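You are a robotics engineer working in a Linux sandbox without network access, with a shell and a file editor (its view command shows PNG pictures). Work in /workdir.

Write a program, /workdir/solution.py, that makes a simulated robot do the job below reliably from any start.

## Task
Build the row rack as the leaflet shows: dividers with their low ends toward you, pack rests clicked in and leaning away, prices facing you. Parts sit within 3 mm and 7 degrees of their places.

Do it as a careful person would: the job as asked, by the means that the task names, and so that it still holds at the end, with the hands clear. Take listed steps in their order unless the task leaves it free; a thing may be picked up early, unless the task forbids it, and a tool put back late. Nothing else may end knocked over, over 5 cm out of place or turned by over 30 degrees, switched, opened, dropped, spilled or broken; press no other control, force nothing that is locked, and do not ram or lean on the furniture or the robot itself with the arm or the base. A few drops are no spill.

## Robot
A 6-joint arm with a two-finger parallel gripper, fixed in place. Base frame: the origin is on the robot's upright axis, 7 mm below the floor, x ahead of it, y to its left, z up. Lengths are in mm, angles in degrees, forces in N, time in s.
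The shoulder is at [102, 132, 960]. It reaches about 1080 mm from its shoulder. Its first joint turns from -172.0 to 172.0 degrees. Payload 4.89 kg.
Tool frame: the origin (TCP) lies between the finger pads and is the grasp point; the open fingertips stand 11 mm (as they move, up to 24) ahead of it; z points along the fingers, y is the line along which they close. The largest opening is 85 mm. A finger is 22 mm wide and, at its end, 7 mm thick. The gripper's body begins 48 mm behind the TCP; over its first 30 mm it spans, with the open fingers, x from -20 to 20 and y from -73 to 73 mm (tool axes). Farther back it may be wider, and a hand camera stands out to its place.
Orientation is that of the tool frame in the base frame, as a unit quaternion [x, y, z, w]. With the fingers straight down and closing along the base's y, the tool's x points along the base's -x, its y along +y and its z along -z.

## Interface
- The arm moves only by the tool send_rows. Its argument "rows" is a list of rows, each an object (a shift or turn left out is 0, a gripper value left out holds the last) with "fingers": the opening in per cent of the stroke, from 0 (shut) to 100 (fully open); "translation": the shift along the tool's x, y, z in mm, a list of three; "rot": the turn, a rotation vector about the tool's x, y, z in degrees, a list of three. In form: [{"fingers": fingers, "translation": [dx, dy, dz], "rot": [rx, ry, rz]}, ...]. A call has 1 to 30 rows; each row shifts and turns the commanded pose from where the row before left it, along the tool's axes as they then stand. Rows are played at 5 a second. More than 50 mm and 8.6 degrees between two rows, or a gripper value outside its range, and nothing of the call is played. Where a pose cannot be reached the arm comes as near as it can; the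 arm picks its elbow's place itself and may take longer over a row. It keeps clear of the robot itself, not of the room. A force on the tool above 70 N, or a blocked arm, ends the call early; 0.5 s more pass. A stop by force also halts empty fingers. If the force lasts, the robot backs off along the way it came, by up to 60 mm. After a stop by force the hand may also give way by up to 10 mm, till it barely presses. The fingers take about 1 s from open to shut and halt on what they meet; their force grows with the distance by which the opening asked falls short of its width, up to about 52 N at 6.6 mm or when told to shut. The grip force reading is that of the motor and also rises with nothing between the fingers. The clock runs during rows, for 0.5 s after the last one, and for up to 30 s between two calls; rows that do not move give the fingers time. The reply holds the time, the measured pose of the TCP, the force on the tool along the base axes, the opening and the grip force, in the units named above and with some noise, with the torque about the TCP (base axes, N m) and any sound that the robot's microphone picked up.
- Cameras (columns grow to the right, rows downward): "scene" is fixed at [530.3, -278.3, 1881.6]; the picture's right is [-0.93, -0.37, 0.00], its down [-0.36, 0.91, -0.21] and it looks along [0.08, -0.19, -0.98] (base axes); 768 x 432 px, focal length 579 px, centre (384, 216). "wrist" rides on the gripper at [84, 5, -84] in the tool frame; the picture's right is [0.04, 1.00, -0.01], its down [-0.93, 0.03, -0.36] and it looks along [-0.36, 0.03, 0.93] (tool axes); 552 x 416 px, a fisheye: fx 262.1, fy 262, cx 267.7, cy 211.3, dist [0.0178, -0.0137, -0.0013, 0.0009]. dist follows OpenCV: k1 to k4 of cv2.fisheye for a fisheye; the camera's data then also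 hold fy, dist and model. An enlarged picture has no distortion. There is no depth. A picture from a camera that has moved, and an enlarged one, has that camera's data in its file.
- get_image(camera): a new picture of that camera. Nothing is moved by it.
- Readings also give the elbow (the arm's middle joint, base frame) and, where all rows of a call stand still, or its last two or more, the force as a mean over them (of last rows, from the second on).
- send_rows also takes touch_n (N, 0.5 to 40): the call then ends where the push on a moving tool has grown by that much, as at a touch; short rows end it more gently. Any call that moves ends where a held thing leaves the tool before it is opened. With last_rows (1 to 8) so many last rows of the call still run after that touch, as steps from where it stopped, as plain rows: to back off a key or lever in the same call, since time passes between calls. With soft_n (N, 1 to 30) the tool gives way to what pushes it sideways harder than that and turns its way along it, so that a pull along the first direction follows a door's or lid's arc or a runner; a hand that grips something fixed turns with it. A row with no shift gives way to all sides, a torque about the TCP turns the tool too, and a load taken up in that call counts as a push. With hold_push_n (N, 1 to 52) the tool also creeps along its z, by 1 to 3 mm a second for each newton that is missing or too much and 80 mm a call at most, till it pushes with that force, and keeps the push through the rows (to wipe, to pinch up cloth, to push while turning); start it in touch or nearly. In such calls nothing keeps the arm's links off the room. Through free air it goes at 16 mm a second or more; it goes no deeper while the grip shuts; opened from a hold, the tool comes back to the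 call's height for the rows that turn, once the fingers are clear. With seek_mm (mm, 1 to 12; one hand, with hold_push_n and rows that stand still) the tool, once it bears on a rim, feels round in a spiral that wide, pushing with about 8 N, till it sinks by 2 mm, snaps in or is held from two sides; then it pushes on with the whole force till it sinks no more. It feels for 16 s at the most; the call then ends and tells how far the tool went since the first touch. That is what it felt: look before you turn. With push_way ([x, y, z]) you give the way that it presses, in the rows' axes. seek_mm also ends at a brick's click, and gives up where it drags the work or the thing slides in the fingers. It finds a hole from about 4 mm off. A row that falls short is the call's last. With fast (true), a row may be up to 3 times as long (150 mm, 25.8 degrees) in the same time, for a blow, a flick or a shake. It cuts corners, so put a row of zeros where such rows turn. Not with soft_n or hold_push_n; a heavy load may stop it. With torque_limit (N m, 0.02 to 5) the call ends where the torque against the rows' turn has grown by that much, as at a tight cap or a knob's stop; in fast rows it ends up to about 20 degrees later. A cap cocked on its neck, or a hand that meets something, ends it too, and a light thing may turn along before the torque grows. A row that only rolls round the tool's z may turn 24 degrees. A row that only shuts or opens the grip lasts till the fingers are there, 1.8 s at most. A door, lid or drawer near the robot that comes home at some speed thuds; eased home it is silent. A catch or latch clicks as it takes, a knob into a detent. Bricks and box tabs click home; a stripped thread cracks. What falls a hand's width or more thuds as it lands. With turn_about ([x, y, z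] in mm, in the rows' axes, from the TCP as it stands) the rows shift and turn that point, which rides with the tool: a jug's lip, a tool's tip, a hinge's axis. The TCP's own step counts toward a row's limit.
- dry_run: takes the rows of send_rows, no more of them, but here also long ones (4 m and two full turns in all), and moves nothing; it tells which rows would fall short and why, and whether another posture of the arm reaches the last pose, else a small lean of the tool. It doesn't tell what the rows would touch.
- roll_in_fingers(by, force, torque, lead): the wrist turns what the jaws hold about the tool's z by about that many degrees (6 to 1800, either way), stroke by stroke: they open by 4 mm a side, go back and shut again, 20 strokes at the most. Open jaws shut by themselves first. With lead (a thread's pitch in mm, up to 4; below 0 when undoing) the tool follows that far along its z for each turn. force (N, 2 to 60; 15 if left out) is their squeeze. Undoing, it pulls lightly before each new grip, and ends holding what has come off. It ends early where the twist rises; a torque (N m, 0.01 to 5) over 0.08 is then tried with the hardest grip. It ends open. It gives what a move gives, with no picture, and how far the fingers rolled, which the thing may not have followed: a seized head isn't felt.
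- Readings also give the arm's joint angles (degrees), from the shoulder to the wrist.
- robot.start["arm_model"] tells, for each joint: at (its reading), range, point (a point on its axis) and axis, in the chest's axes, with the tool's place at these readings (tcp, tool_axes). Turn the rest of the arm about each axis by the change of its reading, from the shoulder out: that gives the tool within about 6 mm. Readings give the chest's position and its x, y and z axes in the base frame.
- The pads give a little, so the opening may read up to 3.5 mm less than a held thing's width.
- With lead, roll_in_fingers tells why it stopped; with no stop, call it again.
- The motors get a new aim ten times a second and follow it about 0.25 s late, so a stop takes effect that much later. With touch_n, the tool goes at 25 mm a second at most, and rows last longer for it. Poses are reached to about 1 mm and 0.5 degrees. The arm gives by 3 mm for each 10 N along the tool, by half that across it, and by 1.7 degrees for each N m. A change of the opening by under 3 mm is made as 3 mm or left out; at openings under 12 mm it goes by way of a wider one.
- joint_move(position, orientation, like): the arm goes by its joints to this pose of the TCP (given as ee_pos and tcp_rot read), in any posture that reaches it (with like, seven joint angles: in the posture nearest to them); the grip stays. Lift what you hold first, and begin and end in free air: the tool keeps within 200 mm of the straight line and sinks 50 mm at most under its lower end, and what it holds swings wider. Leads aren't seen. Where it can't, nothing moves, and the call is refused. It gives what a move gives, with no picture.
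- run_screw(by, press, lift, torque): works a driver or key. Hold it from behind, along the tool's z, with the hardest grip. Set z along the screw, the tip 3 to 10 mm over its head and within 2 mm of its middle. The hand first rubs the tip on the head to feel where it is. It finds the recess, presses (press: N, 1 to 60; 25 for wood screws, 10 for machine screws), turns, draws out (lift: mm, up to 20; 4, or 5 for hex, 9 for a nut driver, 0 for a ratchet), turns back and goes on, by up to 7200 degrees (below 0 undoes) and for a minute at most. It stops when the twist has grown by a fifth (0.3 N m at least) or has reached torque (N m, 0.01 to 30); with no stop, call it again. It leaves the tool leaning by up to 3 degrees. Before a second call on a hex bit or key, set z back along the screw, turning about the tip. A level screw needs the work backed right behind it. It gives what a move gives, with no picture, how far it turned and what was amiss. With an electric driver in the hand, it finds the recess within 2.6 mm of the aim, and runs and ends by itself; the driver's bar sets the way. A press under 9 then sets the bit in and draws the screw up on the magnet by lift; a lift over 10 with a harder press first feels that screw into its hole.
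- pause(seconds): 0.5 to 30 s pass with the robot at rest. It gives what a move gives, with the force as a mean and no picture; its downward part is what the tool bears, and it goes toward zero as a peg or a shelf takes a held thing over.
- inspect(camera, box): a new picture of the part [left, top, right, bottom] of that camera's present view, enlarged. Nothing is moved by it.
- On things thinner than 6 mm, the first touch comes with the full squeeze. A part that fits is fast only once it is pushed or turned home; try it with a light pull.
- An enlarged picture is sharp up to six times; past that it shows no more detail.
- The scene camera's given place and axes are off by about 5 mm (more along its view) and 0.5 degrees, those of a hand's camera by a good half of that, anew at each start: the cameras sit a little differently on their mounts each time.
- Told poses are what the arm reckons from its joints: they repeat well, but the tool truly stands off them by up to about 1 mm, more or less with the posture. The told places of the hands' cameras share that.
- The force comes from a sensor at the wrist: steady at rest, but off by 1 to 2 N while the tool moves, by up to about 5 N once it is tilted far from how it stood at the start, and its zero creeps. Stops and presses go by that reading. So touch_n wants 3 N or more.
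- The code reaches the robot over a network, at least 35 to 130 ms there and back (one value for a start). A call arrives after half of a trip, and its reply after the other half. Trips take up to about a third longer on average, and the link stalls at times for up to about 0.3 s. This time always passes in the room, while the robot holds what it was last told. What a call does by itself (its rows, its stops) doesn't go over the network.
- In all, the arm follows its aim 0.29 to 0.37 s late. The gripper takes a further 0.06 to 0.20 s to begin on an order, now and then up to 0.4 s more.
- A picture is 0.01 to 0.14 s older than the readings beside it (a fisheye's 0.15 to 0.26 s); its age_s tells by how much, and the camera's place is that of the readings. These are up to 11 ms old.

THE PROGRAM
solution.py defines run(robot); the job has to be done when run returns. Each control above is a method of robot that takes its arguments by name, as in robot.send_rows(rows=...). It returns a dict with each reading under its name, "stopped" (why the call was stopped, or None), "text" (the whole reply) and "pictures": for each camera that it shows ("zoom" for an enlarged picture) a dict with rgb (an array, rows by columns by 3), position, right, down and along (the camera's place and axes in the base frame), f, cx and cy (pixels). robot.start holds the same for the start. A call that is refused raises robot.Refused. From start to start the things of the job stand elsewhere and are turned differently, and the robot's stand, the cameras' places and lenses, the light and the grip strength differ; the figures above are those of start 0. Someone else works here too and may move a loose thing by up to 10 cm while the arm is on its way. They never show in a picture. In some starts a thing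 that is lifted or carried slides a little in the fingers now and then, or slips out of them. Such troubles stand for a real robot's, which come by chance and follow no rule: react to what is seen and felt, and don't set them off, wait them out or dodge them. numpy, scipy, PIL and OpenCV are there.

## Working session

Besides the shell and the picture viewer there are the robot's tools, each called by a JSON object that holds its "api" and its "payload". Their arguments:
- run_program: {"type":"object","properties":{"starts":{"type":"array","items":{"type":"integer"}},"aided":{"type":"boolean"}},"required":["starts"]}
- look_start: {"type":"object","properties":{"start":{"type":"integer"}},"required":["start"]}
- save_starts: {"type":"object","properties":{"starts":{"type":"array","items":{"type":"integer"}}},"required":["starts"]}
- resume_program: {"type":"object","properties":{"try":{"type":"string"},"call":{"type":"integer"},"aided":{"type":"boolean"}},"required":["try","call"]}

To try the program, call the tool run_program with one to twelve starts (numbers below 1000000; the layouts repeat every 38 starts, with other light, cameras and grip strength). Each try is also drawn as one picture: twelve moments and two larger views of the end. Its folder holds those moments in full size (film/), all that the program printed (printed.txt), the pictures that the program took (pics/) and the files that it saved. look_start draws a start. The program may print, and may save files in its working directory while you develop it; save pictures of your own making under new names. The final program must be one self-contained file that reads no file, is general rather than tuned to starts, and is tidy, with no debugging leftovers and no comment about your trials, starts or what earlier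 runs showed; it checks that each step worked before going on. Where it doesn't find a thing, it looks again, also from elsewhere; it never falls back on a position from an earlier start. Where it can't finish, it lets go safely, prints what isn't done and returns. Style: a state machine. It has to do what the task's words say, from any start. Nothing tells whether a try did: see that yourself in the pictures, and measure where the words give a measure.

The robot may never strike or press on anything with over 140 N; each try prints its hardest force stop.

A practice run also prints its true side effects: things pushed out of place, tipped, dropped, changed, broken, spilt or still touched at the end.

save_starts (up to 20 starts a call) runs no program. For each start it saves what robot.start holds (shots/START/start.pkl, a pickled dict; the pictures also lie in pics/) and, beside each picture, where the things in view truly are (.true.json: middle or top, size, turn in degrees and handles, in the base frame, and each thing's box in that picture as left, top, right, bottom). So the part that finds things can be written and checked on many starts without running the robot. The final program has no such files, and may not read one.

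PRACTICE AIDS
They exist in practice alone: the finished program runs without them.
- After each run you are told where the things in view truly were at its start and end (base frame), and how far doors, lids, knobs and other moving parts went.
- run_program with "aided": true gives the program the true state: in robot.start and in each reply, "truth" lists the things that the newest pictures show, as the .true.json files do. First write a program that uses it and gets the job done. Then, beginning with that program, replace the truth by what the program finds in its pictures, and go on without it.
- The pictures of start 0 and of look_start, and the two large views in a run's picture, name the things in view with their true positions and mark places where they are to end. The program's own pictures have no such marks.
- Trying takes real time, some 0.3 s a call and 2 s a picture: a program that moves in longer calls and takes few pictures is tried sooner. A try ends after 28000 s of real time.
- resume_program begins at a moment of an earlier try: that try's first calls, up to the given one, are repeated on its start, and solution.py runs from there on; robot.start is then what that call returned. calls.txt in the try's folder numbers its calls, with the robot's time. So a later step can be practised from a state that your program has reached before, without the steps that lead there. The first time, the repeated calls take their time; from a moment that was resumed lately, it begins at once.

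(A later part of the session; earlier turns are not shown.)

```bash
cd /workdir && cat src/70_plan.py src/90_job.py
```

```text
# --------------------------------------------------------------------------- planning how a part gets home
# A part that can't be set in with the grip that lifts it is put down on the way and taken anew: one hop each time.

HOVER = 40.0      # how far off a grip or a place the hand stops to look
HOP_COST = 70.0
LEANS = (0, -7, 7, -14, 14)   # a loose part squares itself up to fingers that lean this much


class Place:
    """A pose for a part on the base or the board, sunk some depth into a hole."""

    def __init__(self, host, at, orientation, depth):
        scale = host.shape.scale
        self.host, self.local, self.depth = host, shift(*scale * np.array(at)) @ orientation, scale * depth

    @property
    def T(self):
        return self.host.T @ self.local

    @property
    def up(self):
        return self.host.T[:3, 2]


def kit_parts(world, arm, colours):
    """The parts, with the places where each may sit, in the order of the leaflet's steps."""
    def homes(holes, yaw):
        return [Place(world.base, (*at, -SLOT_DEPTH), turn(Z * yaw), SLOT_DEPTH) for at in holes]

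    rest, divider, fence = (kind(world.scale, arm) for kind in (rest_kind, divider_kind, fence_kind))
    sockets, slots = homes(SOCKETS, 0), homes(DIVIDER_SLOTS, 90)
    return [*(Part(rest, blackness, sockets) for _ in sockets), *(Part(divider, greyness, slots) for _ in slots),
            *(Part(fence, hue_likeness(colour), [home]) for colour, home in zip(colours, homes(FENCE_SLOTS, 0)))]


def stopovers(world, kind):
    """Groups of places to put a part down on its way; from each group it can go on to an earlier one."""
    board, flips = world.board, [np.eye(4), turn(Z * 180)]
    if kind.name == "pack rest":
        groups = [[Place(board, (*at, HOLDER_TOP - SLOT_DEPTH), flip, SLOT_DEPTH) for at in REST_HOLDERS for flip in flips],
                  [Place(world.base, (*at, -SLOT_DEPTH), flips[1], SLOT_DEPTH) for at in SOCKETS]]
    else:
        slots = [(at, flip @ turn(Z * 90)) for at in DIVIDER_HOLDERS for flip in flips]
        slots += [(at, flip) for at in FENCE_HOLDERS for flip in flips if kind.name == "fence"]
        half = kind.shape.corners[:, 0].max()
        ends = [shift(-7, 0, half) @ turn(-Y * 90)] if kind.name == "divider" else [
            shift(-side * kind.shape.middle[2], 0, half) @ turn(Y * side * 90) for side in (-1, 1)]
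        groups = [[Place(board, (*at, HOLDER_FLOOR), along @ stance, 12.3) for at, along in slots for stance in stances]
                  for stances in ([np.eye(4)], ends)]
    spots = sorted(grid(range(-150, 251, 100), (-240, -300), [TABLE_TOP]).tolist(), key=lambda at: abs(at[0] - 100))
    return groups + [[Place(board, at, turn(Z * yaw) @ lying, 0) for yaw in range(0, 360, 30) for lying in kind.lying]
                     for at in spots]


def way_out(tools):
    """The direction nearest to straight up in which open fingers leave a part."""
    closing = tools[..., :3, 1]
    return unit(Z - closing * closing[..., 2:])


def leaned(angle):
    """Leans the hand toward one of its fingers, about their tips."""
    return shift(z=17 - 0.3 * abs(angle)) @ turn(X * angle) @ shift(z=-17)


def grip_costs(arm, terrain, kind, T, wanted, lean=0):
    """How awkward each of the wanted grips is on a part at pose T; infinite where the hand can't get there."""
    costs = np.full(len(kind.grips), np.inf)
    tools = T @ kind.grips @ leaned(lean)
    wanted = wanted & (tools[:, 2, 2] < 0.05) & (np.abs(tools[:, 2, 1]) < 0.8)
    for width in np.unique(kind.widths[wanted]):
        chosen = np.flatnonzero(wanted & (kind.widths == width))
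        hand, cost = arm.hand(width, width + CLEARANCE), np.zeros(len(costs))
        for distance in (0, HOVER / 2, HOVER + 20):
            poses = tools[chosen]
            poses[:, :3, 3] += distance * way_out(poses)
            q, spare = arm.kinematics.solve(poses)
            good = (spare > 0) & terrain.clears_links(arm.kinematics.spheres(q))
            chosen, poses, spare = chosen[good], poses[good], spare[good]
            room = terrain.room(poses, hand)
            own = arm.hand(width + CLEARANCE).shape.distance(apply(inverse(poses) @ T, kind.probes))
            cost[chosen] = np.maximum(cost[chosen], 50 * ramp(room, 9, 0) ** 2 + 30 * ramp(spare, 6, 0))
            chosen = chosen[(room >= 0) & (own.min(axis=1, initial=9) > 1)]
        costs[chosen] = cost[chosen] + 0.15 * angle_between(tools[chosen, :3, 2], -Z)
    for off in (inverse(bad) @ tools for bad in arm.bad_poses):
        costs += 40 * ramp(np.linalg.norm(off[:, :3, 3], axis=1) + 0.5 * angle_between(off[:, :3, 2], Z), 30, 0)
    return costs


def vacant(terrain, shape, place):
    """Whether nothing but its host is where a part would be at a place."""
    points = apply(place.T, shape.points)
    proud = apply(place.local, shape.points)[:, 2]
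    proud = proud - proud.min() - place.depth
    return terrain.above(points[proud > -0.5], 2 if place.depth else len(MARGINS) - 1).min() > -2.5


def plan_hop(arm, world, part, takes):
    """The grip and the place of the first hop on the cheapest way home, given what each grip costs to take now."""
    kind, terrain = part.kind, world.terrain(but=part)
    homes = [home for home in part.homes if all(other.home is not home for other in world.parts)]
    homes.sort(key=lambda home: gap(home.T, arm.tool if part.T is None else part.T)[0])
    onward, targets = np.full(len(takes), np.inf), np.full(len(takes), None)
    for stage, group in enumerate([homes, *stopovers(world, kind)]):
        if np.min(takes + onward) < (min(stage, 3) + 0.3) * 1.3 * HOP_COST:
            break
        known = onward.copy()
        for rank, place in enumerate(group):
            if stage == 0 or vacant(terrain, kind.shape, place):
                wanted = np.isfinite(takes) | np.isfinite(known) | (place.depth > 0)
                here = grip_costs(arm, terrain, kind, place.T, wanted)
                here = here + kind.costs + (HOP_COST + np.min(here + known) if stage else 5 * rank)
                targets[here < onward], onward = place, np.minimum(here, onward)
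    best = np.argmin(takes + onward)
    return (best, targets[best]) if np.isfinite(takes[best] + onward[best]) else None


def plan_take(arm, world, part):
    """The tool pose and the grip with which to take a part, and the place to take it to."""
    kind, terrain = part.kind, world.terrain(but=part)
    takes = np.array([grip_costs(arm, terrain, kind, part.T, True, lean) + 8 * abs(lean) for lean in LEANS])
    hop = plan_hop(arm, world, part, takes.min(axis=0)) if np.isfinite(takes).any() else None
    if hop is None:
        raise Blocked(f"there is no way to take the {kind.name} home")
    grip, place = hop
    return part.T @ kind.grips[grip] @ leaned(LEANS[np.argmin(takes[:, grip])]), grip, place


# --------------------------------------------------------------------------- the job, as a state machine

MOST_ROUNDS = 3          # of looking for the kit, and of checking the finished rack
MOST_TRIES = 20          # takes and mishaps after which a part is given up
TOLERANCE = (2.6, 5.5)   # how far off its home, in mm and degrees, a part may be seen


class State(enum.Enum):
    SURVEY = enum.auto()     # find the base and the board, calibrate the cameras
    STOCK = enum.auto()      # read the leaflet, find the parts, map what else stands about
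    CHOOSE = enum.auto()     # name the next part
    LOCATE = enum.auto()     # measure where it is
    SEARCH = enum.auto()     # look for it if it isn't where it was
    JUDGE = enum.auto()      # tell whether it sits in a home of its
    TAKE = enum.auto()       # plan a hop and lift the part
    PUT = enum.auto()        # set it into its home, or down on its way there
    RETHINK = enum.auto()    # after a failed put: measure the grip anew and choose a place anew
    INSPECT = enum.auto()    # check the whole rack
    FINISH = enum.auto()     # tell what isn't done, empty the hand and draw it back
    DONE = enum.auto()


def sits_in(part, T, home, leeway=1.0):
    """Whether a part seen at pose T is in a home; it can't truly be lower than the home's floor."""
    off = shift(*-part.shape.middle) @ inverse(home.T) @ T @ shift(*part.shape.middle)
    off[2, 3] = max(off[2, 3], off[2, 3] / 3)
    return np.all(np.divide(gap(np.eye(4), off), TOLERANCE) < leeway)


class Builder:
    """Each state is the method of its name, which gives the next state or raises Trouble."""

    def __init__(self, robot):
        self.arm = Arm(robot)
        self.eyes = Eyes(robot, self.arm)
        self.mover = Mover(self.arm, self.eyes)
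        self.world = self.part = self.match = self.grip = self.place = None
        self.views, self.failed_looks, self.inspections = [], 0, 0

    def run(self):
        state = State.SURVEY
        while state is not State.DONE:
            try:
                state = getattr(self, state.name.lower())()
            except Trouble as trouble:
                print(f"{state.name}: {trouble}")
                state = self.after(state, trouble)

    def after(self, state, trouble):
        """The state to go on with after a trouble."""
        if state in (State.SURVEY, State.STOCK):
            self.failed_looks += 1
            return State.SURVEY if self.failed_looks < MOST_ROUNDS else State.FINISH
        if state in (State.INSPECT, State.FINISH):
            return State(state.value + 1)
        self.part.tries += 1
        if isinstance(trouble, Blocked):   # what was mapped right beside the part may be the part itself
            off = self.part.shape.distance(apply(inverse(self.part.T), self.world.clutter))
            self.world.clutter, self.part.blocked = self.world.clutter[off > 20], self.part.blocked + 1
        if isinstance(trouble, Dropped):
            self.part.T, self.part.last_spot, self.mover.load = None, self.arm.tool[:3, 3], None
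            self.part.haunts = [T for T in (self.match.T, self.place.T) if np.hypot(*(T - self.arm.tool)[:2, 3]) < 70]
        if self.mover.load:
            return State.RETHINK if self.part.tries < MOST_TRIES else State.FINISH
        return State.CHOOSE

    def survey(self):
        self.mover.park()
        self.world, self.views = survey(self.mover, self.eyes, 25 * self.failed_looks)
        return State.STOCK

    def stock(self):
        world, triples = self.world, overviews(self.mover, self.eyes, 25 * self.failed_looks)
        views = [*self.views[1:], *(triple[0] for triple in triples), *scene_tiles(self.mover, self.eyes)]
        place_leaflet(world, views)
        world.parts = kit_parts(world, self.arm, read_leaflet(world, views))
        world.clutter = unexplained(world, np.vstack([relief(world, *triple) for triple in triples]))
        take_stock(views, world)
        return State.CHOOSE

    def choose(self):
        left = [part for part in self.world.parts if not part.home and part.tries < MOST_TRIES and part.blocked < 5]
        steps = [part.kind for part in left]
        self.part = min(left, key=lambda part: (part.blocked > 2, steps.index(part.kind), part.blocked > 1), default=None)
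        if self.part:
            return State.LOCATE
        return State.INSPECT if self.inspections < MOST_ROUNDS else State.FINISH

    def locate(self):
        part, self.match = self.part, Match()
        if part.T is not None:
            part.last_spot, part.haunts = part.middle, [part.T]
        return State.JUDGE if self.check(part.haunts) > SURE else State.SEARCH

    def check(self, guesses):
        """Looks closely at guessed poses till the part is surely found; gives the best score so far."""
        for guess in guesses:
            if self.match.score <= SURE:
                self.match = best_of([self.match, look_closely(self.mover, self.eyes, self.part, guess)])
        return self.match.score

    def search(self):
        part, self.part.T, self.part.price_seen = self.part, None, 0.0
        if part.last_spot is not None and self.check(candidates_near(self.mover, self.eyes, part, part.last_spot)) > SEEN:
            return State.JUDGE
        if self.check(candidates_anywhere(self.mover, self.eyes, part)) > SEEN:
            return State.JUDGE
        part.tries += MOST_TRIES // 2
        raise Trouble(f"a {part.kind.name} is nowhere to be seen")

    def judge(self):
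        part, world, views = self.part, self.world, self.match.views
        part.T = self.match.T
        world.clutter = unexplained(world, world.clutter)
        if part.kind.name == "fence":
            turn_by_price(views, world, part)
        home = min(part.homes, key=lambda place: gap(place.T, part.T)[0])
        if gap(home.T, part.T)[0] < 15 and track_host(views, self.mover, world.base, 12):
            if sits_in(part, part.T, home) and (part.clicked or part.kind.name != "pack rest"):
                part.home = home
                return State.CHOOSE
        return State.TAKE

    def take(self):
        part = self.part
        tool, self.grip, self.place = plan_take(self.arm, self.world, part)
        self.arm.bad_poses.append(tool)
        self.mover.travel([shift(*HOVER * way_out(tool)) @ tool], part.kind.widths[self.grip] + CLEARANCE)
        if not still_there(self.eyes.zoom("wrist", part.corners), self.world, part):
            raise Trouble(f"the {part.kind.name} is no longer where it was")
        try:
            take(self.mover, part, tool, self.grip)
        except Trouble:
            if not self.mover.load:
                let_go(self.mover, part)
            raise
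        self.arm.bad_poses.pop()
        part.tries, part.clicked = part.tries + 1, False
        return State.PUT

    def put(self):
        arm, mover, part, place = self.arm, self.mover, self.part, self.place
        bring_over(mover, self.eyes, part, place)
        free, arm.heard = arm.force, ""
        if not lower(mover, place):
            arm.nudge(HOVER * place.up, 10)
            arm.settle_aim()
            raise Trouble(f"the {part.kind.name} did not go in")
        clicked = part.kind.name == "pack rest" and place in part.homes and click_in(arm, place, free)
        arm.ease(free)
        let_go(mover, part)
        part.clicked = clicked and "pop" not in arm.heard
        return State.CHOOSE

    def rethink(self):
        part = self.part
        self.arm.bad_poses.append(self.place.T @ part.kind.grips[self.grip])
        show_load(self.mover, self.eyes, part)
        hop = plan_hop(self.arm, self.world, part, np.where(np.arange(len(part.kind.grips)) == self.grip, 0, np.inf))
        if hop is None:
            set_aside(self.mover, part)
            return State.CHOOSE
        self.place = hop[1]
        return State.PUT

    def inspect(self):
        world, self.inspections = self.world, self.inspections + 1
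        views = views_of(self.mover, self.eyes, world.base.corners, 330, 50, 3)
        if not track_host(views, self.mover, world.base, 12):
            find_hosts(self.mover, self.eyes)
        fitted = [part for part in world.parts if part.home]
        for part in fitted:
            match = best_match(views, world, part, [part.T @ turn(X * lean) for lean in (-3, 0, 3)])
            if match.score < SEEN or not sits_in(part, match.T, part.home, 1.4):
                part.home = None
        return State.FINISH if all(part.home for part in fitted) else State.CHOOSE

    def finish(self):
        parts = self.world.parts if self.world else []
        missing = [part.kind.name for part in parts if not part.home] if parts else ["any part"]
        print("Not fitted: " + ", ".join(missing) if missing else "The rack is built.")
        if self.mover.load:
            set_aside(self.mover, self.part)
        self.mover.park()
        return State.DONE


def run(robot):
    Builder(robot).run()
```

```bash
cd /workdir && cat src/30_vision.py src/40_kit.py
```

```text
# --------------------------------------------------------------------------- pictures

BINS = 8          # edge directions that the coarse search tells apart
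BORDER = 120      # cells of padding round an evidence map
GRADES = 500      # whole numbers to a unit of tone, in the blurred copies that are kept of a picture
UNSEEN = 0.3      # evidence granted to an edge that no picture shows


def camera_pose(picture):
    axes = np.column_stack([picture["right"], picture["down"], picture["along"]])
    return pose(Rotation.from_matrix(axes).as_matrix(), picture["position"])


def sample(image, uv):
    """The image's values at a table of sub-pixel places."""
    uv = uv.astype(np.float32)
    return cv2.remap(image, uv[..., 0], uv[..., 1], cv2.INTER_LINEAR, borderMode=cv2.BORDER_REPLICATE)


class View:
    """A picture without distortion, its camera, and what of the robot stands in its way."""

    def __init__(self, picture, mount, tint, arm):
        self.rgb, self.blurred = np.asarray(picture["rgb"], np.uint8), {}
        self.size = np.array(self.rgb.shape[1::-1])
        self.f, self.centre = picture["f"], np.array([picture["cx"], picture["cy"]]) - 0.5
        self.told, self.mount, self.tint = camera_pose(picture), mount, tint
        self.in_front = [Thing(arm.hand(arm.opening).shape, arm.tool)]
        self.spheres = arm.kinematics.spheres(arm.joints[None])[0]

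    @property
    def tone(self):
        return np.sqrt(self.rgb.astype(np.float32) + 4)

    @property
    def camera(self):
        return self.told @ twist(self.mount)

    @property
    def eye(self):
        return self.camera[:3, 3]

    def project(self, points, camera=None):
        seen = apply(inverse(self.camera if camera is None else camera), points)
        return self.f * seen[..., :2] / np.maximum(seen[..., 2:], 1) + self.centre

    def rays(self, uv):
        return np.insert((uv - self.centre) / self.f, 2, 1, axis=-1) @ self.camera[:3, :3].T

    def magnification(self, point):
        """Pixels to a millimetre at a point."""
        return self.f / max(apply(inverse(self.camera), point)[2], 0.5 * np.linalg.norm(point - self.eye))

    def shows(self, points, others=()):
        """Which points lie in the picture with neither the robot nor other things before them."""
        uv, eye = self.project(points), self.eye
        shown = np.all((uv > 3) & (uv < self.size - 4), axis=-1)
        points = points[shown]
        along = unit(points - eye) @ (self.spheres - eye).T
        beside = dot(self.spheres - eye, self.spheres - eye) - along ** 2
        clear = ~np.any((along > 0) & (beside < LINK_RADIUS ** 2), axis=-1)
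        for thing in self.in_front:
            clear &= ~thing.hides(eye, points, grow=1.0)
        for thing in others:
            clear &= ~thing.hides(eye, points)
        shown[shown] = clear
        return shown

    def colours(self, points):
        uv = np.clip(np.round(self.project(points)), 0, self.size - 1).astype(int)
        return self.rgb[uv[..., 1], uv[..., 0]] / self.tint

    def evidence(self, likeness, cell):
        """Coarse maps (0 to 255) of the edges in each direction, and last of a likeness, in cells of some pixels."""
        def shrink(image):
            image = cv2.GaussianBlur(image, (0, 0), max(0.45 * cell, 0.6))
            size = tuple(np.ceil(self.size / cell).astype(int).tolist())
            return cv2.warpAffine(image, np.eye(2, 3) / cell, size, borderMode=cv2.BORDER_REPLICATE)

        tone = shrink(self.tone)
        gx, gy = (cv2.Sobel(tone, cv2.CV_32F, *order) / 4 for order in ((1, 0), (0, 1)))
        xx, xy, yy = dot(gx, gx), dot(gx, gy), dot(gy, gy)
        strength = np.sqrt(np.hypot(xx - yy, 2 * xy))
        strength = np.maximum(strength - 0.75 * cv2.GaussianBlur(strength, (0, 0), 1.5), 0)
        strength = strength / (strength + 0.45)
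        direction = np.arctan2(2 * xy, xx - yy) / 2
        maps = [strength * np.cos(direction - np.pi * b / BINS) ** 8 for b in range(BINS)]
        maps = [np.maximum(m, 0.7 * cv2.dilate(m, None)) for m in maps] + [likeness(shrink(self.rgb) / self.tint)]
        maps = np.pad(maps, ((0, 0), (BORDER, BORDER), (BORDER, BORDER)), constant_values=UNSEEN)
        return (255 * maps).astype(np.uint8)

    def edges_near(self, uv, normals, reach, darkening):
        """Offsets (pixels) and strengths of the best edges along the normals; some have to darken that way."""
        step = max(1, round(reach / 12))
        if step not in self.blurred:
            self.blurred[step] = np.int16(GRADES * cv2.GaussianBlur(self.tone, (0, 0), 0.8 * step))
        tone = self.blurred[step]
        offsets = np.arange(-int(reach / step) - 2, int(reach / step) + 3) * step
        line = uv[:, None] + normals[:, None] * offsets[:, None]
        profile = sum(sample(tone, line + aside * normals[:, None, ::-1] * (1, -1)) for aside in (-2.5, 0, 2.5))
        slope = (profile[:, 2:] - profile[:, :-2]) / (3 * GRADES)
        strength = np.linalg.norm(slope, axis=2)
        left, mid, right = strength[:, :-2], strength[:, 1:-1], strength[:, 2:]
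        peak = (mid >= left) & (mid >= right) & ~(darkening[:, None] & (slope[:, 1:-1].sum(axis=2) > 0))
        best = (peak * np.sqrt(mid) * np.exp(-(offsets[2:-2] / reach) ** 2)).argmax(axis=1)
        left, mid, right, peak = (a[np.arange(len(best)), best] for a in (left, mid, right, peak))
        between = np.clip(0.5 * (left - right) / np.minimum(left - 2 * mid + right, -1e-6), -1, 1)
        return offsets[2:-2][best] + step * between, mid * peak


class Eyes:
    """Takes enlarged pictures of places, and keeps how each camera is found to sit and to tint what it sees."""

    def __init__(self, robot, arm):
        self.robot, self.arm = robot, arm
        self.lenses = robot.start["pictures"]
        self.mounts = {"wrist": np.zeros(6), "scene": np.zeros(6)}
        self.tints = {"wrist": np.ones(3), "scene": np.ones(3)}

    @property
    def scene_camera(self):
        return camera_pose(self.lenses["scene"]) @ twist(self.mounts["scene"])

    def pixels(self, camera, points):
        """Where points fall in a camera's whole picture, and that picture's size."""
        lens = self.lenses[camera]
        seen = apply(inverse(self.scene_camera if camera == "scene" else self.arm.tool @ self.arm.camera), points)
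        angle = np.minimum(np.arctan2(np.linalg.norm(seen[..., :2], axis=-1), seen[..., 2]), 0.9)
        radius = np.tan(angle) if camera == "scene" else angle
        uv = lens["f"] * unit(seen[..., :2]) * radius[..., None] + (lens["cx"], lens["cy"])
        return uv, np.array(np.shape(lens["rgb"])[1::-1])

    def view(self, camera, picture):
        return View(picture, self.mounts[camera], self.tints[camera], self.arm)

    def whole_scene(self):
        return self.view("scene", self.robot.get_image(camera="scene")["pictures"]["scene"])

    def zoom(self, camera, points, margin=10.0):
        """An enlarged picture that holds the points with some millimetres around them."""
        around = np.reshape(points, (-1, 1, 3)) + margin * np.vstack([np.eye(3), -np.eye(3)])
        uv, size = self.pixels(camera, around.reshape(-1, 3))
        low, high = np.clip(uv.min(axis=0), 0, size), np.clip(uv.max(axis=0), 0, size)
        widest = size if camera == "scene" else np.full(2, 0.9 * size.min())
        half = widest / 2 * np.clip(((high - low) / widest).max(), 0.17, 1)
        centre = np.clip((low + high) / 2, half, size - half)
        box = np.round([*(centre - half), *(centre + half)]).astype(int).tolist()
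        return self.view(camera, self.robot.inspect(camera=camera, box=box)["pictures"]["zoom"])


# --------------------------------------------------------------------------- matching shapes to pictures

def outline_in(view, shape, T, others, camera=None):
    """The edge points of a shape that a view shows: their numbers, weights, pixels and outward normals."""
    weights = shape.salience(apply(inverse(T), view.eye))
    points = apply(T, shape.points)
    chosen = np.flatnonzero(weights)
    chosen = chosen[view.shows(points[chosen], others)]
    uv, along, out = (view.project(points[chosen] + d[chosen] @ T[:3, :3].T, camera)
                      for d in (0 * points, shape.tangents, (shape.side_a + shape.side_b) * (1, 1, 0)))
    normals = unit(along - uv)[:, ::-1] * (1, -1)
    return chosen, weights[chosen], uv, normals * np.where(dot(normals, out - uv) < 0, -1, 1)[:, None]


def fit(views, shape, model, sigma, reaches, others=(), white=False):
    """Fits unknowns x with the spreads sigma to the edges seen; model(x) gives the shape's and the cameras' poses.

    Edges are looked for within each of the reaches (mm) in turn. A white shape's top outshines what borders it.
    """
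    sigma = np.asarray(sigma, float)
    x = np.zeros(len(sigma))
    for reach in reaches:
        T, cameras = model(x)
        matches = []
        for i, view in enumerate(views):
            chosen, weights, uv, normals = outline_in(view, shape, T, others, cameras[i])
            if len(chosen):
                zoom = view.magnification(apply(T, shape.points[chosen].mean(axis=0)))
                offsets, strength = view.edges_near(uv, normals, max(2.5, reach * zoom), shape.on_top[chosen] & white)
                weights = np.where(shape.on_top[chosen], 1.0, 0.2) if white else weights
                matches.append((i, shape.points[chosen], uv + normals * offsets[:, None], normals / max(zoom, 2.0),
                                weights * ramp(strength, 0.1, 0.5)))
        if not matches:
            break

        def misses(values):
            placed, seen_from = model(values)
            return np.concatenate([dot(views[j].project(apply(placed, points), seen_from[j]) - found, across)
                                   for j, points, found, across, _ in matches])

        trust = np.concatenate([match[-1] for match in matches])
        miss = misses(x)
        slopes = np.column_stack([(misses(x + 1e-3 * axis) - miss) / 1e-3 for axis in np.eye(len(x))])
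        for _ in range(4):
            weighted = slopes.T * (2 * trust / (1 + (miss / (0.7 * reach)) ** 2) ** 2)
            step = np.linalg.solve(weighted @ slopes + np.diag(sigma ** -2), weighted @ miss + x / sigma ** 2)
            x, miss = x - step, miss - slopes @ step
    return x


def refine(views, shape, T, sigma, reaches, others=(), white=False):
    """The pose near T that fits the pictures; sigma is the freedom along and about the shape's own axes."""
    cameras = [view.camera for view in views]

    def model(x):
        return T @ shift(*shape.middle) @ twist(x) @ shift(*-shape.middle), cameras

    return model(fit(views, shape, model, sigma, reaches, others, white))[0]


def support(views, shape, T, others=(), white=False, slack=0.7):
    """The share of a shape's visible edges that the pictures bear out to within some slack (mm)."""
    found, expected = 0.0, 5.0
    for view in views:
        chosen, weights, uv, normals = outline_in(view, shape, T, others)
        if len(chosen):
            pixels = max(1.0, slack * view.magnification(apply(T, shape.points[chosen].mean(axis=0))))
            offsets, strength = view.edges_near(uv, normals, 3 * pixels, shape.on_top[chosen] & white)
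            found += weights @ (ramp(np.abs(offsets), 1.6 * pixels, 0.8 * pixels) * ramp(strength, 0.15, 0.45))
            expected += weights.sum()
    return found / expected


def clearest(views, point, count):
    """The views that show a point's surroundings largest."""
    around = point + grid((-20, 20), (-20, 20), [0])
    worth = [view.shows(around).mean() * view.magnification(point) for view in views]
    return [views[i] for i in np.argsort(worth)[::-1][:count] if worth[i] > 0]


def resemblance(views, likeness, points, others=()):
    """The mean likeness with which the pictures show each of some points."""
    total, count = np.zeros(len(points)), np.full(len(points), 0.3)
    for view in views:
        shown = view.shows(points, others)
        total += shown * likeness(view.colours(points))
        count += shown
    return total / count


def search(views, shape, likeness, poses, offsets, cell, others=(), keep=6, count=72):
    """Tries each pose at each offset against coarse edge and colour maps; gives the best that differ."""
    poses = np.asarray(poses)
    middles = apply(poses, shape.middle)
    middle = middles.mean(axis=0)
    inner = shape.points[np.linspace(0, len(shape.points) - 1, count // 3).astype(int)]
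    inner = apply(poses, 0.6 * inner + 0.4 * shape.points.mean(axis=0))
    batches = np.array_split(np.arange(len(poses)), len(poses) // 64 + 1)
    counted = np.full((len(poses), len(offsets)), count / 3, np.float32)
    total = 255 * UNSEEN * counted
    for view in views:
        uv = view.project(middle + offsets)
        inside = np.flatnonzero(np.all((uv > 0) & (uv < view.size), axis=1))
        if not len(inside):
            continue
        focus = middle + offsets[inside].mean(axis=0)
        pixels = max(cell * view.magnification(focus), 0.8)
        maps = view.evidence(likeness, pixels)
        stride = np.array([1, maps.shape[2]])
        tiles = np.round((middle + offsets[inside] - focus) / min(0.18 * np.linalg.norm(focus - view.eye), 100 * cell))
        groups = [inside[np.all(tiles == tile, axis=1)] for tile in np.unique(tiles, axis=0)]
        for members, batch in itertools.product(groups, batches):
            here = offsets[members].mean(axis=0)
            salience = shape.salience(apply(inverse(poses[batch]), view.eye - here)[:, None]).cumsum(axis=1)
            chosen = np.array([np.searchsorted(row, (np.arange(count) + 0.5) / count * row[-1]) for row in salience])
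            probes = np.concatenate([apply(poses[batch], shape.points[chosen]), inner[batch]], axis=1) + here
            at = view.project(probes)
            along = view.project(apply(poses[batch], (shape.points + shape.tangents)[chosen]) + here) - at[:, :count]
            layer = np.full(at.shape[:2], BINS)
            layer[:, :count] = np.round(np.arctan2(along[..., 0], -along[..., 1]) * BINS / np.pi) % BINS
            cells = layer * maps[0].size + np.round(at / pixels + BORDER).astype(int) @ stride
            moves = view.project(middles[batch, None] + offsets[members]) - view.project(middles[batch, None] + here)
            moves = np.round(moves / pixels).astype(int) @ stride
            for i, shown in enumerate(view.shows(probes, others)):
                total[batch[i], members] += maps.take(cells[i, shown, None] + moves[i], mode="clip").sum(0, np.uint16)
                counted[batch[i], members] += shown.sum()
    scores, best = total / counted / 255, []
    while len(best) < keep and scores.max() > 0:
        i, j = np.unravel_index(scores.argmax(), scores.shape)
        best.append((float(scores[i, j]), shift(*offsets[j]) @ poses[i]))
        turned = np.abs(poses[:, :3, :3] - poses[i, :3, :3]).max(axis=(1, 2))
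        scores[np.ix_(turned < 0.3, np.linalg.norm(offsets - offsets[j], axis=1) < 4 * cell)] = 0
    return best


# --------------------------------------------------------------------------- the kit
# Sizes at scale 1. The base's and the board's frames lie at the middle of the base's top as the kit is laid out:
# x to the right, y away from the builder. A part's frame lies at the middle of its foot, with z up when it is fitted.

PITCH = 101.15
PLATE = 3.9
SLOT_DEPTH = 10.0
MAT_TOP, TABLE_TOP, HOLDER_TOP, HOLDER_FLOOR = -17.0, -26.0, -4.8, -14.3
DIVIDER_SLOTS = [((i - 1.5) * PITCH, 3.25) for i in range(4)]
FENCE_SLOTS = [((i - 1) * PITCH, -51.75) for i in range(3)]
SOCKETS = [((i - 1) * PITCH, 18.5) for i in range(3)]
REST_HOLDERS = [(233.7, -152.5), (233.7, 62.0), (-233.7, 62.0)]
DIVIDER_HOLDERS = [(side * 233.7 + step, -61.9) for side in (-1, 1) for step in (-23.85, 23.85)]
FENCE_HOLDERS = [((i - 1) * 119.2, -143.3) for i in range(3)]
TABLE = (-470.0, -420.0), (700.0, 270.0)
LEAFLET_FOOT, LEAFLET_SLOPE, LEAFLET_SIZE = (0.0, 135.0, -20.0), 60.0, (420.0, 305.0)
DRAWN_FENCES = [[(x + 32.2 * i, 69 - 8 * i, 0) for x in (-173.5, -39.5)] for i in range(3)]   # in its last drawings


def base_shape(scale):
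    holes = [(DIVIDER_SLOTS, 4.4, 95.7), (FENCE_SLOTS, 88.6, 4.4), (SOCKETS, 19.4, 13.5)]
    return Shape([block(0, 0, 324.4, 126.2, (MAT_TOP, 0))],
                 [rim(*at, length, width, 0) for places, length, width in holes for at in places], 3.0, scale)


def board_shape(scale):
    solids = [block(0, -33.5, 591, 295.6, (TABLE_TOP, MAT_TOP)), block(*FENCE_HOLDERS[1], 352.4, 21, (MAT_TOP, -2.2))]
    solids += [block(side * 233.7, -61.9, 76.3, 114.1, (MAT_TOP, -1.1)) for side in (-1, 1)]
    solids += [block(*at, 42, 34.2, (MAT_TOP, HOLDER_TOP)) for at in REST_HOLDERS]
    return Shape(solids, [rim(*at, 19.6, 13.8, HOLDER_TOP) for at in REST_HOLDERS], 4.0, scale)


def leaflet_shape(width, scale):
    return Shape([block(0, LEAFLET_SIZE[1] / 2, width, LEAFLET_SIZE[1], (-2, 0))], (), 6.0, scale)


def plate_shape(corners, scale):
    return Shape([[(x, y, z) for x, z in rounded(corners) for y in (-PLATE / 2, PLATE / 2)]], (), 2.5, scale)


def brightness(rgb):
    return ramp(rgb.min(axis=-1), 60, 170)


def anything(rgb):
    return np.full(rgb.shape[:-1], UNSEEN)


def chroma(rgb):
    """Colour without brightness, as a complex number: the angle is the hue, the size the saturation."""
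    return rgb @ np.exp(2j * np.pi * np.arange(3) / 3) / (rgb.max(axis=-1) + 12)


def paperiness(rgb):
    return ramp(rgb.min(axis=-1), 40, 80) * ramp(np.abs(chroma(rgb)), 0.16, 0.08)


def greyness(rgb):
    """Grey, but neither white like the base nor greenish like the board."""
    colour = chroma(rgb)
    green = np.real(colour / np.exp(2.4j))
    return ramp(rgb.max(axis=-1), 215, 170) * ramp(np.abs(colour), 0.3, 0.15) * ramp(green, 0.09, 0.045)


def blackness(rgb):
    return ramp(rgb.max(axis=-1), 150, 50) * greyness(rgb)


def hue_likeness(colour):
    return lambda rgb: ramp(np.abs(np.angle(chroma(rgb) / colour, deg=True)), 48, 18) * ramp(np.abs(chroma(rgb)), 0.15, 0.35)


class Kind:
    """A kind of part: its shape, the ways it lies on a flat top, and the ways to grip it."""

    def __init__(self, name, shape, arm):
        self.name, self.shape, self.arm = name, shape, arm
        self.probes = np.vstack([shape.corners, shape.points[::6]])
        self.grips, self.widths, self.costs = np.zeros((0, 4, 4)), np.zeros(0), np.zeros(0)
        self.lying = []
        self.turned_over = turn(Z * 180)   # turned like this, the part looks much the same

    def lies_on(self, *sides):
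        """Notes the poses in which the part lies on those faces of its hull that look most nearly to the sides."""
        faces = ConvexHull(self.shape.corners).equations
        for side in sides:
            down = faces[np.argmax(faces[:, :3] @ side), :3]
            T = inverse(frame(unit(np.cross(down, Z if abs(down[2]) < 0.9 else Y)), -down, self.shape.middle))
            self.lying.append(shift(z=-apply(T, self.shape.corners)[:, 2].min()) @ T)

    def add_grips(self, closing, width, way, anchors, depths, swing, cost=0.0, by_edges=False):
        """Adds grips that come in along a way, or swung off it, and reach some depth past an anchor point."""
        scale = self.shape.scale
        hand, pad = self.arm.hand(scale * width + CLEARANCE), grid(range(-10, 11, 2), [0], range(-30, 0))
        found = []
        for anchor, depth, angle, side in itertools.product(anchors, depths, range(-swing, swing + 1, 8), (-1, 1)):
            z, tilt = apply(turn(closing * angle), unit(way)), np.radians(abs(angle))
            tip = scale * np.array(anchor) + z * (scale * depth - PAD / 2 * np.sin(tilt)) / np.cos(tilt)
            if by_edges:   # only the foremost corners of the pads touch the part
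                tip = scale * np.array(anchor) + way * depth + np.cross(closing, z) * np.sign(angle) * PAD / 2
            at_tip = frame(np.cross(side * closing, z), z, tip)
            grip = at_tip @ shift(z=-tip_ahead(scale * width))
            area = 2 * np.sum(self.shape.distance(apply(at_tip, pad)) < 0)
            if (by_edges or area >= 100) and hand.shape.distance(apply(inverse(grip), self.probes)).min() > 2:
                found.append((grip, scale * width, cost + 40 * ramp(area, 420, 60) ** 2))
        old = (self.grips, self.widths, self.costs)
        self.grips, self.widths, self.costs = (np.concatenate(pair) for pair in zip(old, zip(*found)))


def rest_kind(scale, arm):
    """A wedge that leans toward +y, on a foot with a tenon under it."""
    wedge = [(x, y, z) for x in (-16.75, 16.75) for y, z in ((-11.8, 17.6), (11.8, 17.6), (14.8, 78.3), (6.9, 78.3))]
    tenon = np.vstack([block(0, 0, 19, 13.3, (1.9, 10)), block(0, 0, 17, 11.3, [0.4])])
    kind = Kind("pack rest", Shape([wedge, block(0, 0, 33.6, 29.8, (10, 17.6)), tenon], (), 2.0, scale), arm)
    front, back = unit((0, -0.94, 0.33)), unit((0, 1, 0.02))
    kind.lies_on(front, back, X, -X)
    kind.turned_over = shift(y=-2.5) @ turn(180 * unit((0, 0.15, 1))) @ shift(y=2.5)
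    for way in (front, back):
        kind.add_grips(X, 33.6, way, [(0, 2.5, 38), (0, 4.5, 47)], (6.5, 4), 72)
        kind.add_grips(X, 33.6, way, [(0, 0, 16), (0, 1.5, 28)], (7, 3, 0, -3, -6), 56, 5)
    kind.add_grips(X, 33.6, -Z, [(0, 4, 55)], (13,), 40)
    kind.add_grips(unit((0, 1, -0.16)), 18.5, X, [(0, 3.8, 46)], (10,), 64, 40)
    kind.add_grips(unit((0, 1, -0.16)), 18.5, -X, [(0, 3.8, 46)], (10,), 64, 40)
    return kind


def divider_kind(scale, arm):
    """A plate whose low end is at -x."""
    outline = [(-47.6, 0, 0), (47.6, 0, 0), (47.6, 71, 7.5), (19, 71, 15), (-47.6, 33.8, 3.5)]
    kind = Kind("divider", plate_shape(outline, scale), arm)
    kind.lies_on(Y, -Y)
    kind.add_grips(Y, PLATE, -Z, [(-8, 0, 42), (8, 0, 50), (28, 0, 56)], (11, 4), 56)
    for way in (Y, -Y):
        kind.add_grips(Z, 71, way, [(31, 0, 35.5)], (1.2,), 48, 40, True)
    return kind


def fence_kind(scale, arm):
    """A plate whose price is on the face at -y."""
    kind = Kind("fence", plate_shape([(-43.6, 0, 0), (43.6, 0, 0), (43.6, 44, 5), (-43.6, 44, 5)], scale), arm)
    kind.lies_on(Y, -Y)
    kind.turned_over = np.eye(4)   # its outline doesn't tell its faces apart
    kind.add_grips(Y, PLATE, -Z, [(0, 0, 33)], (10, 4), 48)
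    kind.add_grips(Y, PLATE, -Z, [(-26, 0, 33), (26, 0, 33)], (10, 4), 56, 8)
    for way in (Y, -Y):
        kind.add_grips(Z, 44, way, [(-27, 0, 22), (27, 0, 22)], (1.2,), 48, 40, True)
    return kind
```

```bash
cd /workdir && cat src/60_survey.py src/65_find.py
```

```text
# --------------------------------------------------------------------------- the base, the board and the cameras

LEVEL = (6, 6, 3, 0.05, 0.05, 2)   # freedom of a thing that lies flat
WRIST_PLAY, SCENE_PLAY = (3, 3, 5, 0.4, 0.4, 0.4), (5, 5, 10, 0.5, 0.5, 0.5)
OPEN_PADS = Shape([[(across * x, side * (STROKE / 2 + y), z) for across in (-1, 1) for y in (0, 6.75)
                    for x, z in ((9.25, 10), (10.75, 1.25), (10.75, -26.5))] for side in (-1, 1)], spacing=2.0)


def onto_level(view, uv, height):
    rays = view.rays(uv)
    return view.eye + rays * ((height - view.eye[2]) / rays[..., 2:])


def spot_base(view, builder):
    """The pose of the base, a white oblong with slots, in a scene picture, as if its scale were 1; or None."""
    shape = base_shape(1.0)
    length, width = np.ptp(shape.corners, axis=0)[:2]
    grey = cv2.morphologyEx(view.rgb.min(axis=2), cv2.MORPH_CLOSE, np.ones((5, 5)))
    grey = cv2.morphologyEx(grey, cv2.MORPH_OPEN, cv2.getStructuringElement(cv2.MORPH_ELLIPSE, (15, 15)))
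    guesses = []
    for level in range(70, 250, 15):
        for contour in cv2.findContours(np.uint8(grey > level), cv2.RETR_LIST, cv2.CHAIN_APPROX_SIMPLE)[0]:
            if not 2000 < cv2.contourArea(contour) < 40000:
                continue
            flat = np.float32((onto_level(view, contour[:, 0], view.eye[2] - 1000) - view.eye)[:, :2])
            centre, sides, angle = cv2.minAreaRect(flat)
            oblong = abs(min(sides) / max(sides) * length / width - 1) < 0.15
            if oblong and cv2.contourArea(flat) > 0.85 * sides[0] * sides[1]:
                T = shift(*view.eye + np.array([*centre, -1000]) * length / max(sides))
                T = T @ turn(Z * (angle if sides[0] > sides[1] else angle + 90))
                guesses.append(T if T[:3, 1] @ (T[:3, 3] - builder) > 0 else T @ turn(Z * 180))
    fits = [refine([view], shape, T, (30, 30, 30, 0.1, 0.1, 3), (6, 4, 3, 2), white=True) for T in guesses]
    scores = [support([view], shape, T, white=True) for T in fits]
    return fits[np.argmax(scores)] if fits and max(scores) > 0.45 else None


def sight_base(view, shape, near, radius):
    """The base's edge points (at scale 1) and their pixels, from a fit to this view alone; None without a match."""
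    guesses = [shift(*farther * (near[:3, 3] - view.eye)) @ near @ turn(Z * yaw)
               for farther in np.linspace(-1, 1, 21) * radius / 350 for yaw in (-1.5, 0, 1.5)]
    fits = [refine([view], shape, T, (9, 9, 9, 2, 2, 2), (6, 4, 3, 2, 1.5, 1, 0.7), white=True)
            for _, T in search([view], shape, brightness, guesses, disc(radius, 2.5), 2.5, keep=3, count=180)]
    scores = [support([view], shape, T, white=True) for T in fits]
    if max(scores) < 0.55:
        return None
    chosen, _, uv, _ = outline_in(view, shape, fits[np.argmax(scores)], ())
    return view, shape.points[chosen] / shape.scale, uv


def sight_pads(view):
    """The edge points of the open fingers' pads and their pixels in a wrist picture; None without a match."""
    tool, view.in_front, view.spheres = view.in_front[0].T, [], np.zeros((0, 3))
    fits = [refine([view], OPEN_PADS, tool @ shift(*off), (3, 3, 3, 0.01, 0.01, 0.01), (3, 2, 1.5, 1, 0.7, 0.5))
            for off in grid((-4, 0, 4), [0], range(-9, 10, 3))]
    scores = [support([view], OPEN_PADS, T, slack=0.3) for T in fits]
    if max(scores) < 0.68:
        return None
    chosen, _, uv, _ = outline_in(view, OPEN_PADS, fits[np.argmax(scores)], ())
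    return view, apply(tool, OPEN_PADS.points[chosen]), uv


def calibrate(eyes, sightings, pads, base):
    """Fits the base's pose and scale together with the way both cameras sit."""
    wrist, scene = eyes.mounts["wrist"], eyes.mounts["scene"]
    base, sigma = levelled(base), np.array((50, 50, 50, 2, 2, 5, 0.04, *WRIST_PLAY, *SCENE_PLAY))

    def misses(x):
        rows = [x / sigma]
        placed = [(view, apply(base @ twist(x), points * (1 + x[6])), uv) for view, points, uv in filter(None, sightings)]
        for view, points, uv in (*placed, *filter(None, pads)):
            camera = view.told @ twist(x[7:13] if view.mount is wrist else x[13:])
            rows.append(0.4 * (view.project(points, camera) - uv).ravel() / view.magnification(points.mean(axis=0)))
        return np.concatenate(rows)

    best = least_squares(misses, np.zeros(len(sigma)), x_scale=sigma).x
    wrist[:], scene[:] = best[7:13], best[13:]
    return base @ twist(best), 1 + best[6]


def place_board(world, views):
    """Finds the board round about the base, which need not lie square or flat on it."""
    board = world.board
    guesses = [board.T @ shift(z=z) @ turn(Z * yaw) for z in (0, -4, -8, -12, -16) for yaw in range(-6, 7)]
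    fits = [refine(views, board.shape, T, LEVEL, (4, 3, 2, 1.5, 1), [world.base])
            for _, T in search(views, board.shape, anything, guesses, disc(24, 3), 3, [world.base], 2, 180)]
    board.T = max(fits, key=lambda T: support(views, board.shape, T, [world.base]))


def from_above(world, point, distance, yaw, lean=0):
    """A tool pose with the wrist camera about that far from a point, on the builder's side of the fingers."""
    return pose(world.board.T[:3, :3], point) @ turn(Z * yaw) @ frame(-Y, -Z) @ turn(-Y * lean) @ shift(z=85 - distance)


def survey(mover, eyes, first_yaw):
    """Finds the base and the board, and calibrates the cameras on the base."""
    base = spot_base(eyes.whole_scene(), mover.kinematics.origin)
    if base is None:
        raise Trouble("the base is not to be seen")
    world = mover.world = World(base, 1.0)
    sightings = [sight_base(eyes.zoom("scene", world.base.corners), world.base.shape, base, 10)]
    pads = []
    for yaw, lean, distance in ((0, 18, 320), (80, 0, 280), (-10, 36, 260), (-90, 18, 280)):
        doubt = 20 if any(sightings[1:]) else 55
        mover.look_at(world.base.middle, distance, like=from_above(world, world.base.middle, distance, first_yaw + yaw, lean))
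        view = eyes.zoom("wrist", world.base.corners, doubt)
        sightings.append(sight_base(view, world.base.shape, world.base.T, doubt))
        pads.append(sight_pads(eyes.zoom("wrist", apply(mover.arm.tool, OPEN_PADS.corners), 6)))
        world = mover.world = World(*calibrate(eyes, sightings, pads, world.base.T))
    views = [s[0] for s in sightings if s]
    if not sightings[0] or len(views) < 4 or support(views, world.base.shape, world.base.T, white=True) < 0.55:
        raise Trouble("the pictures of the base do not agree")
    white = apply(world.base.T, grid(range(-140, 141, 7), range(-35, 51, 7), [0]))
    for tint in eyes.tints.values():
        rgb = np.vstack([view.colours(white[view.shows(white)]) for view in views if view.tint is tint])
        rgb = rgb[rgb.max(axis=1) <= max(245, np.percentile(rgb.max(axis=1), 30))]
        tint *= np.median(rgb / rgb.mean(axis=1, keepdims=True).clip(1), axis=0)
    place_board(world, views)
    return world, views


# --------------------------------------------------------------------------- finding the leaflet and the parts

SEEN, SURE = 0.5, 0.68   # shares of its edges that show where a part may be, and where it surely is
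BASELINE = 35.0          # between pictures that are compared for heights
COARSE, FINE = (5, 4, 3, 2, 1.5, 1), (2, 2, 1.5, 1)

Match = collections.namedtuple("Match", "score T views", defaults=(0.0, None, ()))


def scene_tiles(mover, eyes):
    """Sharp pictures of the whole table from the scene camera, with the arm out of the way."""
    mover.park()
    return [eyes.zoom("scene", apply(mover.world.board.T, block(x, y, 540, 320, [TABLE_TOP])))
            for x in (-200, 340) for y in (-250, 70)]


def triple_of(mover, eyes, spot):
    """Three wide wrist pictures round a spot, from the present pose and from a little aside in two ways."""
    here, triple = mover.arm.aim, [eyes.zoom("wrist", spot + disc(300, 100))]
    for aside in BASELINE * mover.world.board.T[:3, :2].T:
        mover.travel([shift(*aside) @ here, shift(*-aside) @ here])
        triple.append(eyes.zoom("wrist", spot + disc(300, 100)))
    return triple


def overviews(mover, eyes, yaw):
    """Triples of pictures that together show the whole table."""
    world, triples = mover.world, []
    for x, y in ((-150, -240), (-240, 0), (20, 20), (260, 40), (470, 0), (440, -220), (170, -240)):
        spot = world.on_board(x, y, MAT_TOP)[:3, 3]
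        mover.look_at(spot, 330, like=from_above(world, spot, 330, yaw))
        triples.append(triple_of(mover, eyes, spot))
    return triples


def place_leaflet(world, views):
    """Finds the leaflet: the stretch of paper that leans somewhere behind the board."""
    stand, along = world.on_board(*LEAFLET_FOOT) @ turn(X * LEAFLET_SLOPE), np.arange(-500, 500, 2)
    strip = apply(stand, grid(along, range(25, 45, 4), [0]))
    paper = np.cumsum(resemblance(views, paperiness, strip).reshape(len(along), -1).mean(axis=1) - 0.45)
    right = np.argmax(paper - np.minimum.accumulate(paper))
    left, right = along[np.argmin(paper[:right + 1])], along[right]
    size, T = (right - left) / LEAFLET_SIZE[0], stand @ shift((left + right) / 2)
    if not 0.75 < size < 1.3:
        raise Trouble("the leaflet is not to be seen")
    cameras = [view.camera for view in views]
    x = fit(views, leaflet_shape(LEAFLET_SIZE[0], size), lambda v: (T @ twist(v) @ np.diag([*[1 + v[6]] * 3, 1]), cameras),
            (10, 10, 10, 0.3, 0.3, 0.3, 0.03), (20, 16, 12, 9, 6, 4, 3), white=True)
    world.leaflet = Thing(leaflet_shape(LEAFLET_SIZE[0], size * (1 + x[6])), T @ twist(x))


def read_leaflet(world, views):
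    """The colours of the fences that the leaflet draws, from left to right."""
    sheet, colours = world.leaflet, []
    to_paper = -34 * sheet.T[:3, 1]
    for spots in DRAWN_FENCES:
        patches = [apply(sheet.T, sheet.shape.scale * (grid(range(-11, 12), range(-8, 9), [0]) + at)) for at in spots]
        tones = [chroma(view.colours(patch)).mean() - chroma(view.colours(patch + to_paper)).mean()
                 for view in views for patch in patches if view.shows(np.vstack([patch, patch + to_paper])).all()]
        colours.append(complex(np.median(np.real(tones or 0)), np.median(np.imag(tones or 0))))
    if min(map(abs, colours)) < 0.03 or min(abs(np.angle(a / b)) for a, b in itertools.combinations(colours, 2)) < 0.5:
        raise Trouble("the colours on the leaflet can't be told apart")
    return colours


def best_of(matches):
    return max(matches, key=lambda match: match.score, default=Match())


def best_match(views, world, part, guesses):
    """How well the pictures bear out the best of some guesses at a part's pose, and that pose made exact."""
    shape, others = part.shape, world.things(part)
    inner = 0.8 * shape.points[::4] + 0.2 * shape.points.mean(axis=0)

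    def match(T, reaches):
        near = clearest(views, apply(T, shape.middle), 7)
        T = refine(near, shape, T, (5, 5, 5, 8, 8, 8), reaches, others)
        overlaps = any(other.shape.distance(apply(inverse(other.T) @ T, inner)).clip(0).mean() < 4
                       for other in others if other in world.parts)
        coloured = ramp(resemblance(near, part.likeness, apply(T, inner), others).mean(), 0, 0.35)
        if part.kind.name != "fence":   # in the shade, grey takes on the colour of what is near
            coloured = max(coloured, 0.88)
        return Match(support(near, shape, T, others) * coloured * (not overlaps), T, near)

    best = best_of(match(T, reaches) for T in guesses for reaches in (COARSE, FINE))
    for _ in range(2):
        if 0.3 < best.score < 0.88:   # the fit may have caught an edge next to the right one
            steps = np.vstack([np.eye(3), -np.eye(3)]) * 2.5
            best = best_of([best, *(match(best.T @ shift(*step), FINE) for step in steps)])
    return best


def standing_guesses(views, world, part, spots, yaws):
    """The likeliest upright poses of a plate round about some spots of the board."""
    poses = [world.on_board(0, 0, MAT_TOP + 1.5) @ turn(Z * yaw) for yaw in yaws]
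    offsets = world.scale * spots @ world.board.T[:3, :3].T
    return [T for _, T in search(views, part.shape, part.likeness, poses, offsets, 2, world.things(part), 4)]


def likely_spots(views, world, part, points, count):
    """The middles of those clusters of raised points that are coloured most like a part."""
    points = points[np.unique(np.round(points / 4), axis=0, return_index=True)[1]]
    weights, spots = 0.05 + resemblance(views, part.likeness, points, world.things(part)), []
    near = KDTree(points).query_ball_point(points, part.shape.radius)
    while len(spots) < count and weights.any():
        cluster = max(near, key=lambda members: weights[members].sum())
        spots.append(np.average(points[cluster], axis=0, weights=weights[cluster]))
        weights[cluster] = 0
    return spots


def lying_guesses(views, world, part, spots, rises):
    """The likeliest poses of a part that lies about some spots, on the ground there or raised off it."""
    offsets = (world.ground(spots) + np.outer(rises, Z)[:, None]).reshape(-1, 3)
    lying = [turn(Z * yaw) @ T for yaw in range(0, 360, 8) for T in part.kind.lying]
    hits = [hit for some in np.array_split(offsets, len(offsets) // 12000 + 1)
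            for hit in search(views, part.shape, part.likeness, lying, some, 3, world.things(part), 8)]
    return [T for _, T in sorted(hits, key=lambda hit: -hit[0])[:8]]


def turn_by_price(views, world, part):
    """Settles which way round a fence stands: its price label is white, its other face is coloured."""
    label = apply(part.T, world.scale * grid(range(-30, 31, 4), [0], range(20, 33, 3)))
    for view in views:
        shown, facing = view.shows(label, world.things(part)), unit(part.middle - view.eye) @ part.T[:3, 1]
        plain = ramp(np.abs(chroma(view.colours(label[shown] - np.sign(facing) * PLATE / 2 * part.T[:3, 1]))), 0.17, 0.3)
        part.price_seen += np.sign(facing) * ramp(abs(facing), 0.15, 0.35) * np.sum(1 - 2 * plain) / len(label)
    if part.price_seen < 0:
        part.T, part.price_seen = part.T @ turn(Z * 180), -part.price_seen
    if part.price_seen < 0.7:
        raise Trouble("it can't be seen which face of the fence has the price")


def take_stock(views, world):
    """Looks for each part where such parts are laid out; those that aren't seen there keep no pose."""
    def adopt(part, guesses):
        match = best_match(views, world, part, guesses)
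        part.T = match.T if match.score > SEEN else None

    rests, dividers, fences = (list(same) for _, same in itertools.groupby(world.parts, lambda part: part.kind))
    for part, at in zip(dividers, DIVIDER_HOLDERS):
        adopt(part, [world.on_board(*at, HOLDER_FLOOR) @ turn(Z * yaw) @ turn(X * lean)
                     for yaw in (-90, 90) for lean in (-4, 0, 4)])
    for part in fences:
        adopt(part, standing_guesses(views, world, part, grid(range(-170, 171, 2), range(-190, -100, 2), [0]),
                                     range(-24, 25, 3)))
    spots = likely_spots(views, world, rests[0], unexplained(world, world.clutter), 6)
    found = [best_match(views, world, rests[0], lying_guesses(clearest(views, spot, 5), world, rests[0],
                                                              spot + disc(30, 3), (-4, 0, 4, 9, 14))) for spot in spots]
    for part in rests:
        adopt(part, [match.T for match in found if match.score > SEEN])
    world.clutter = unexplained(world, world.clutter)
```

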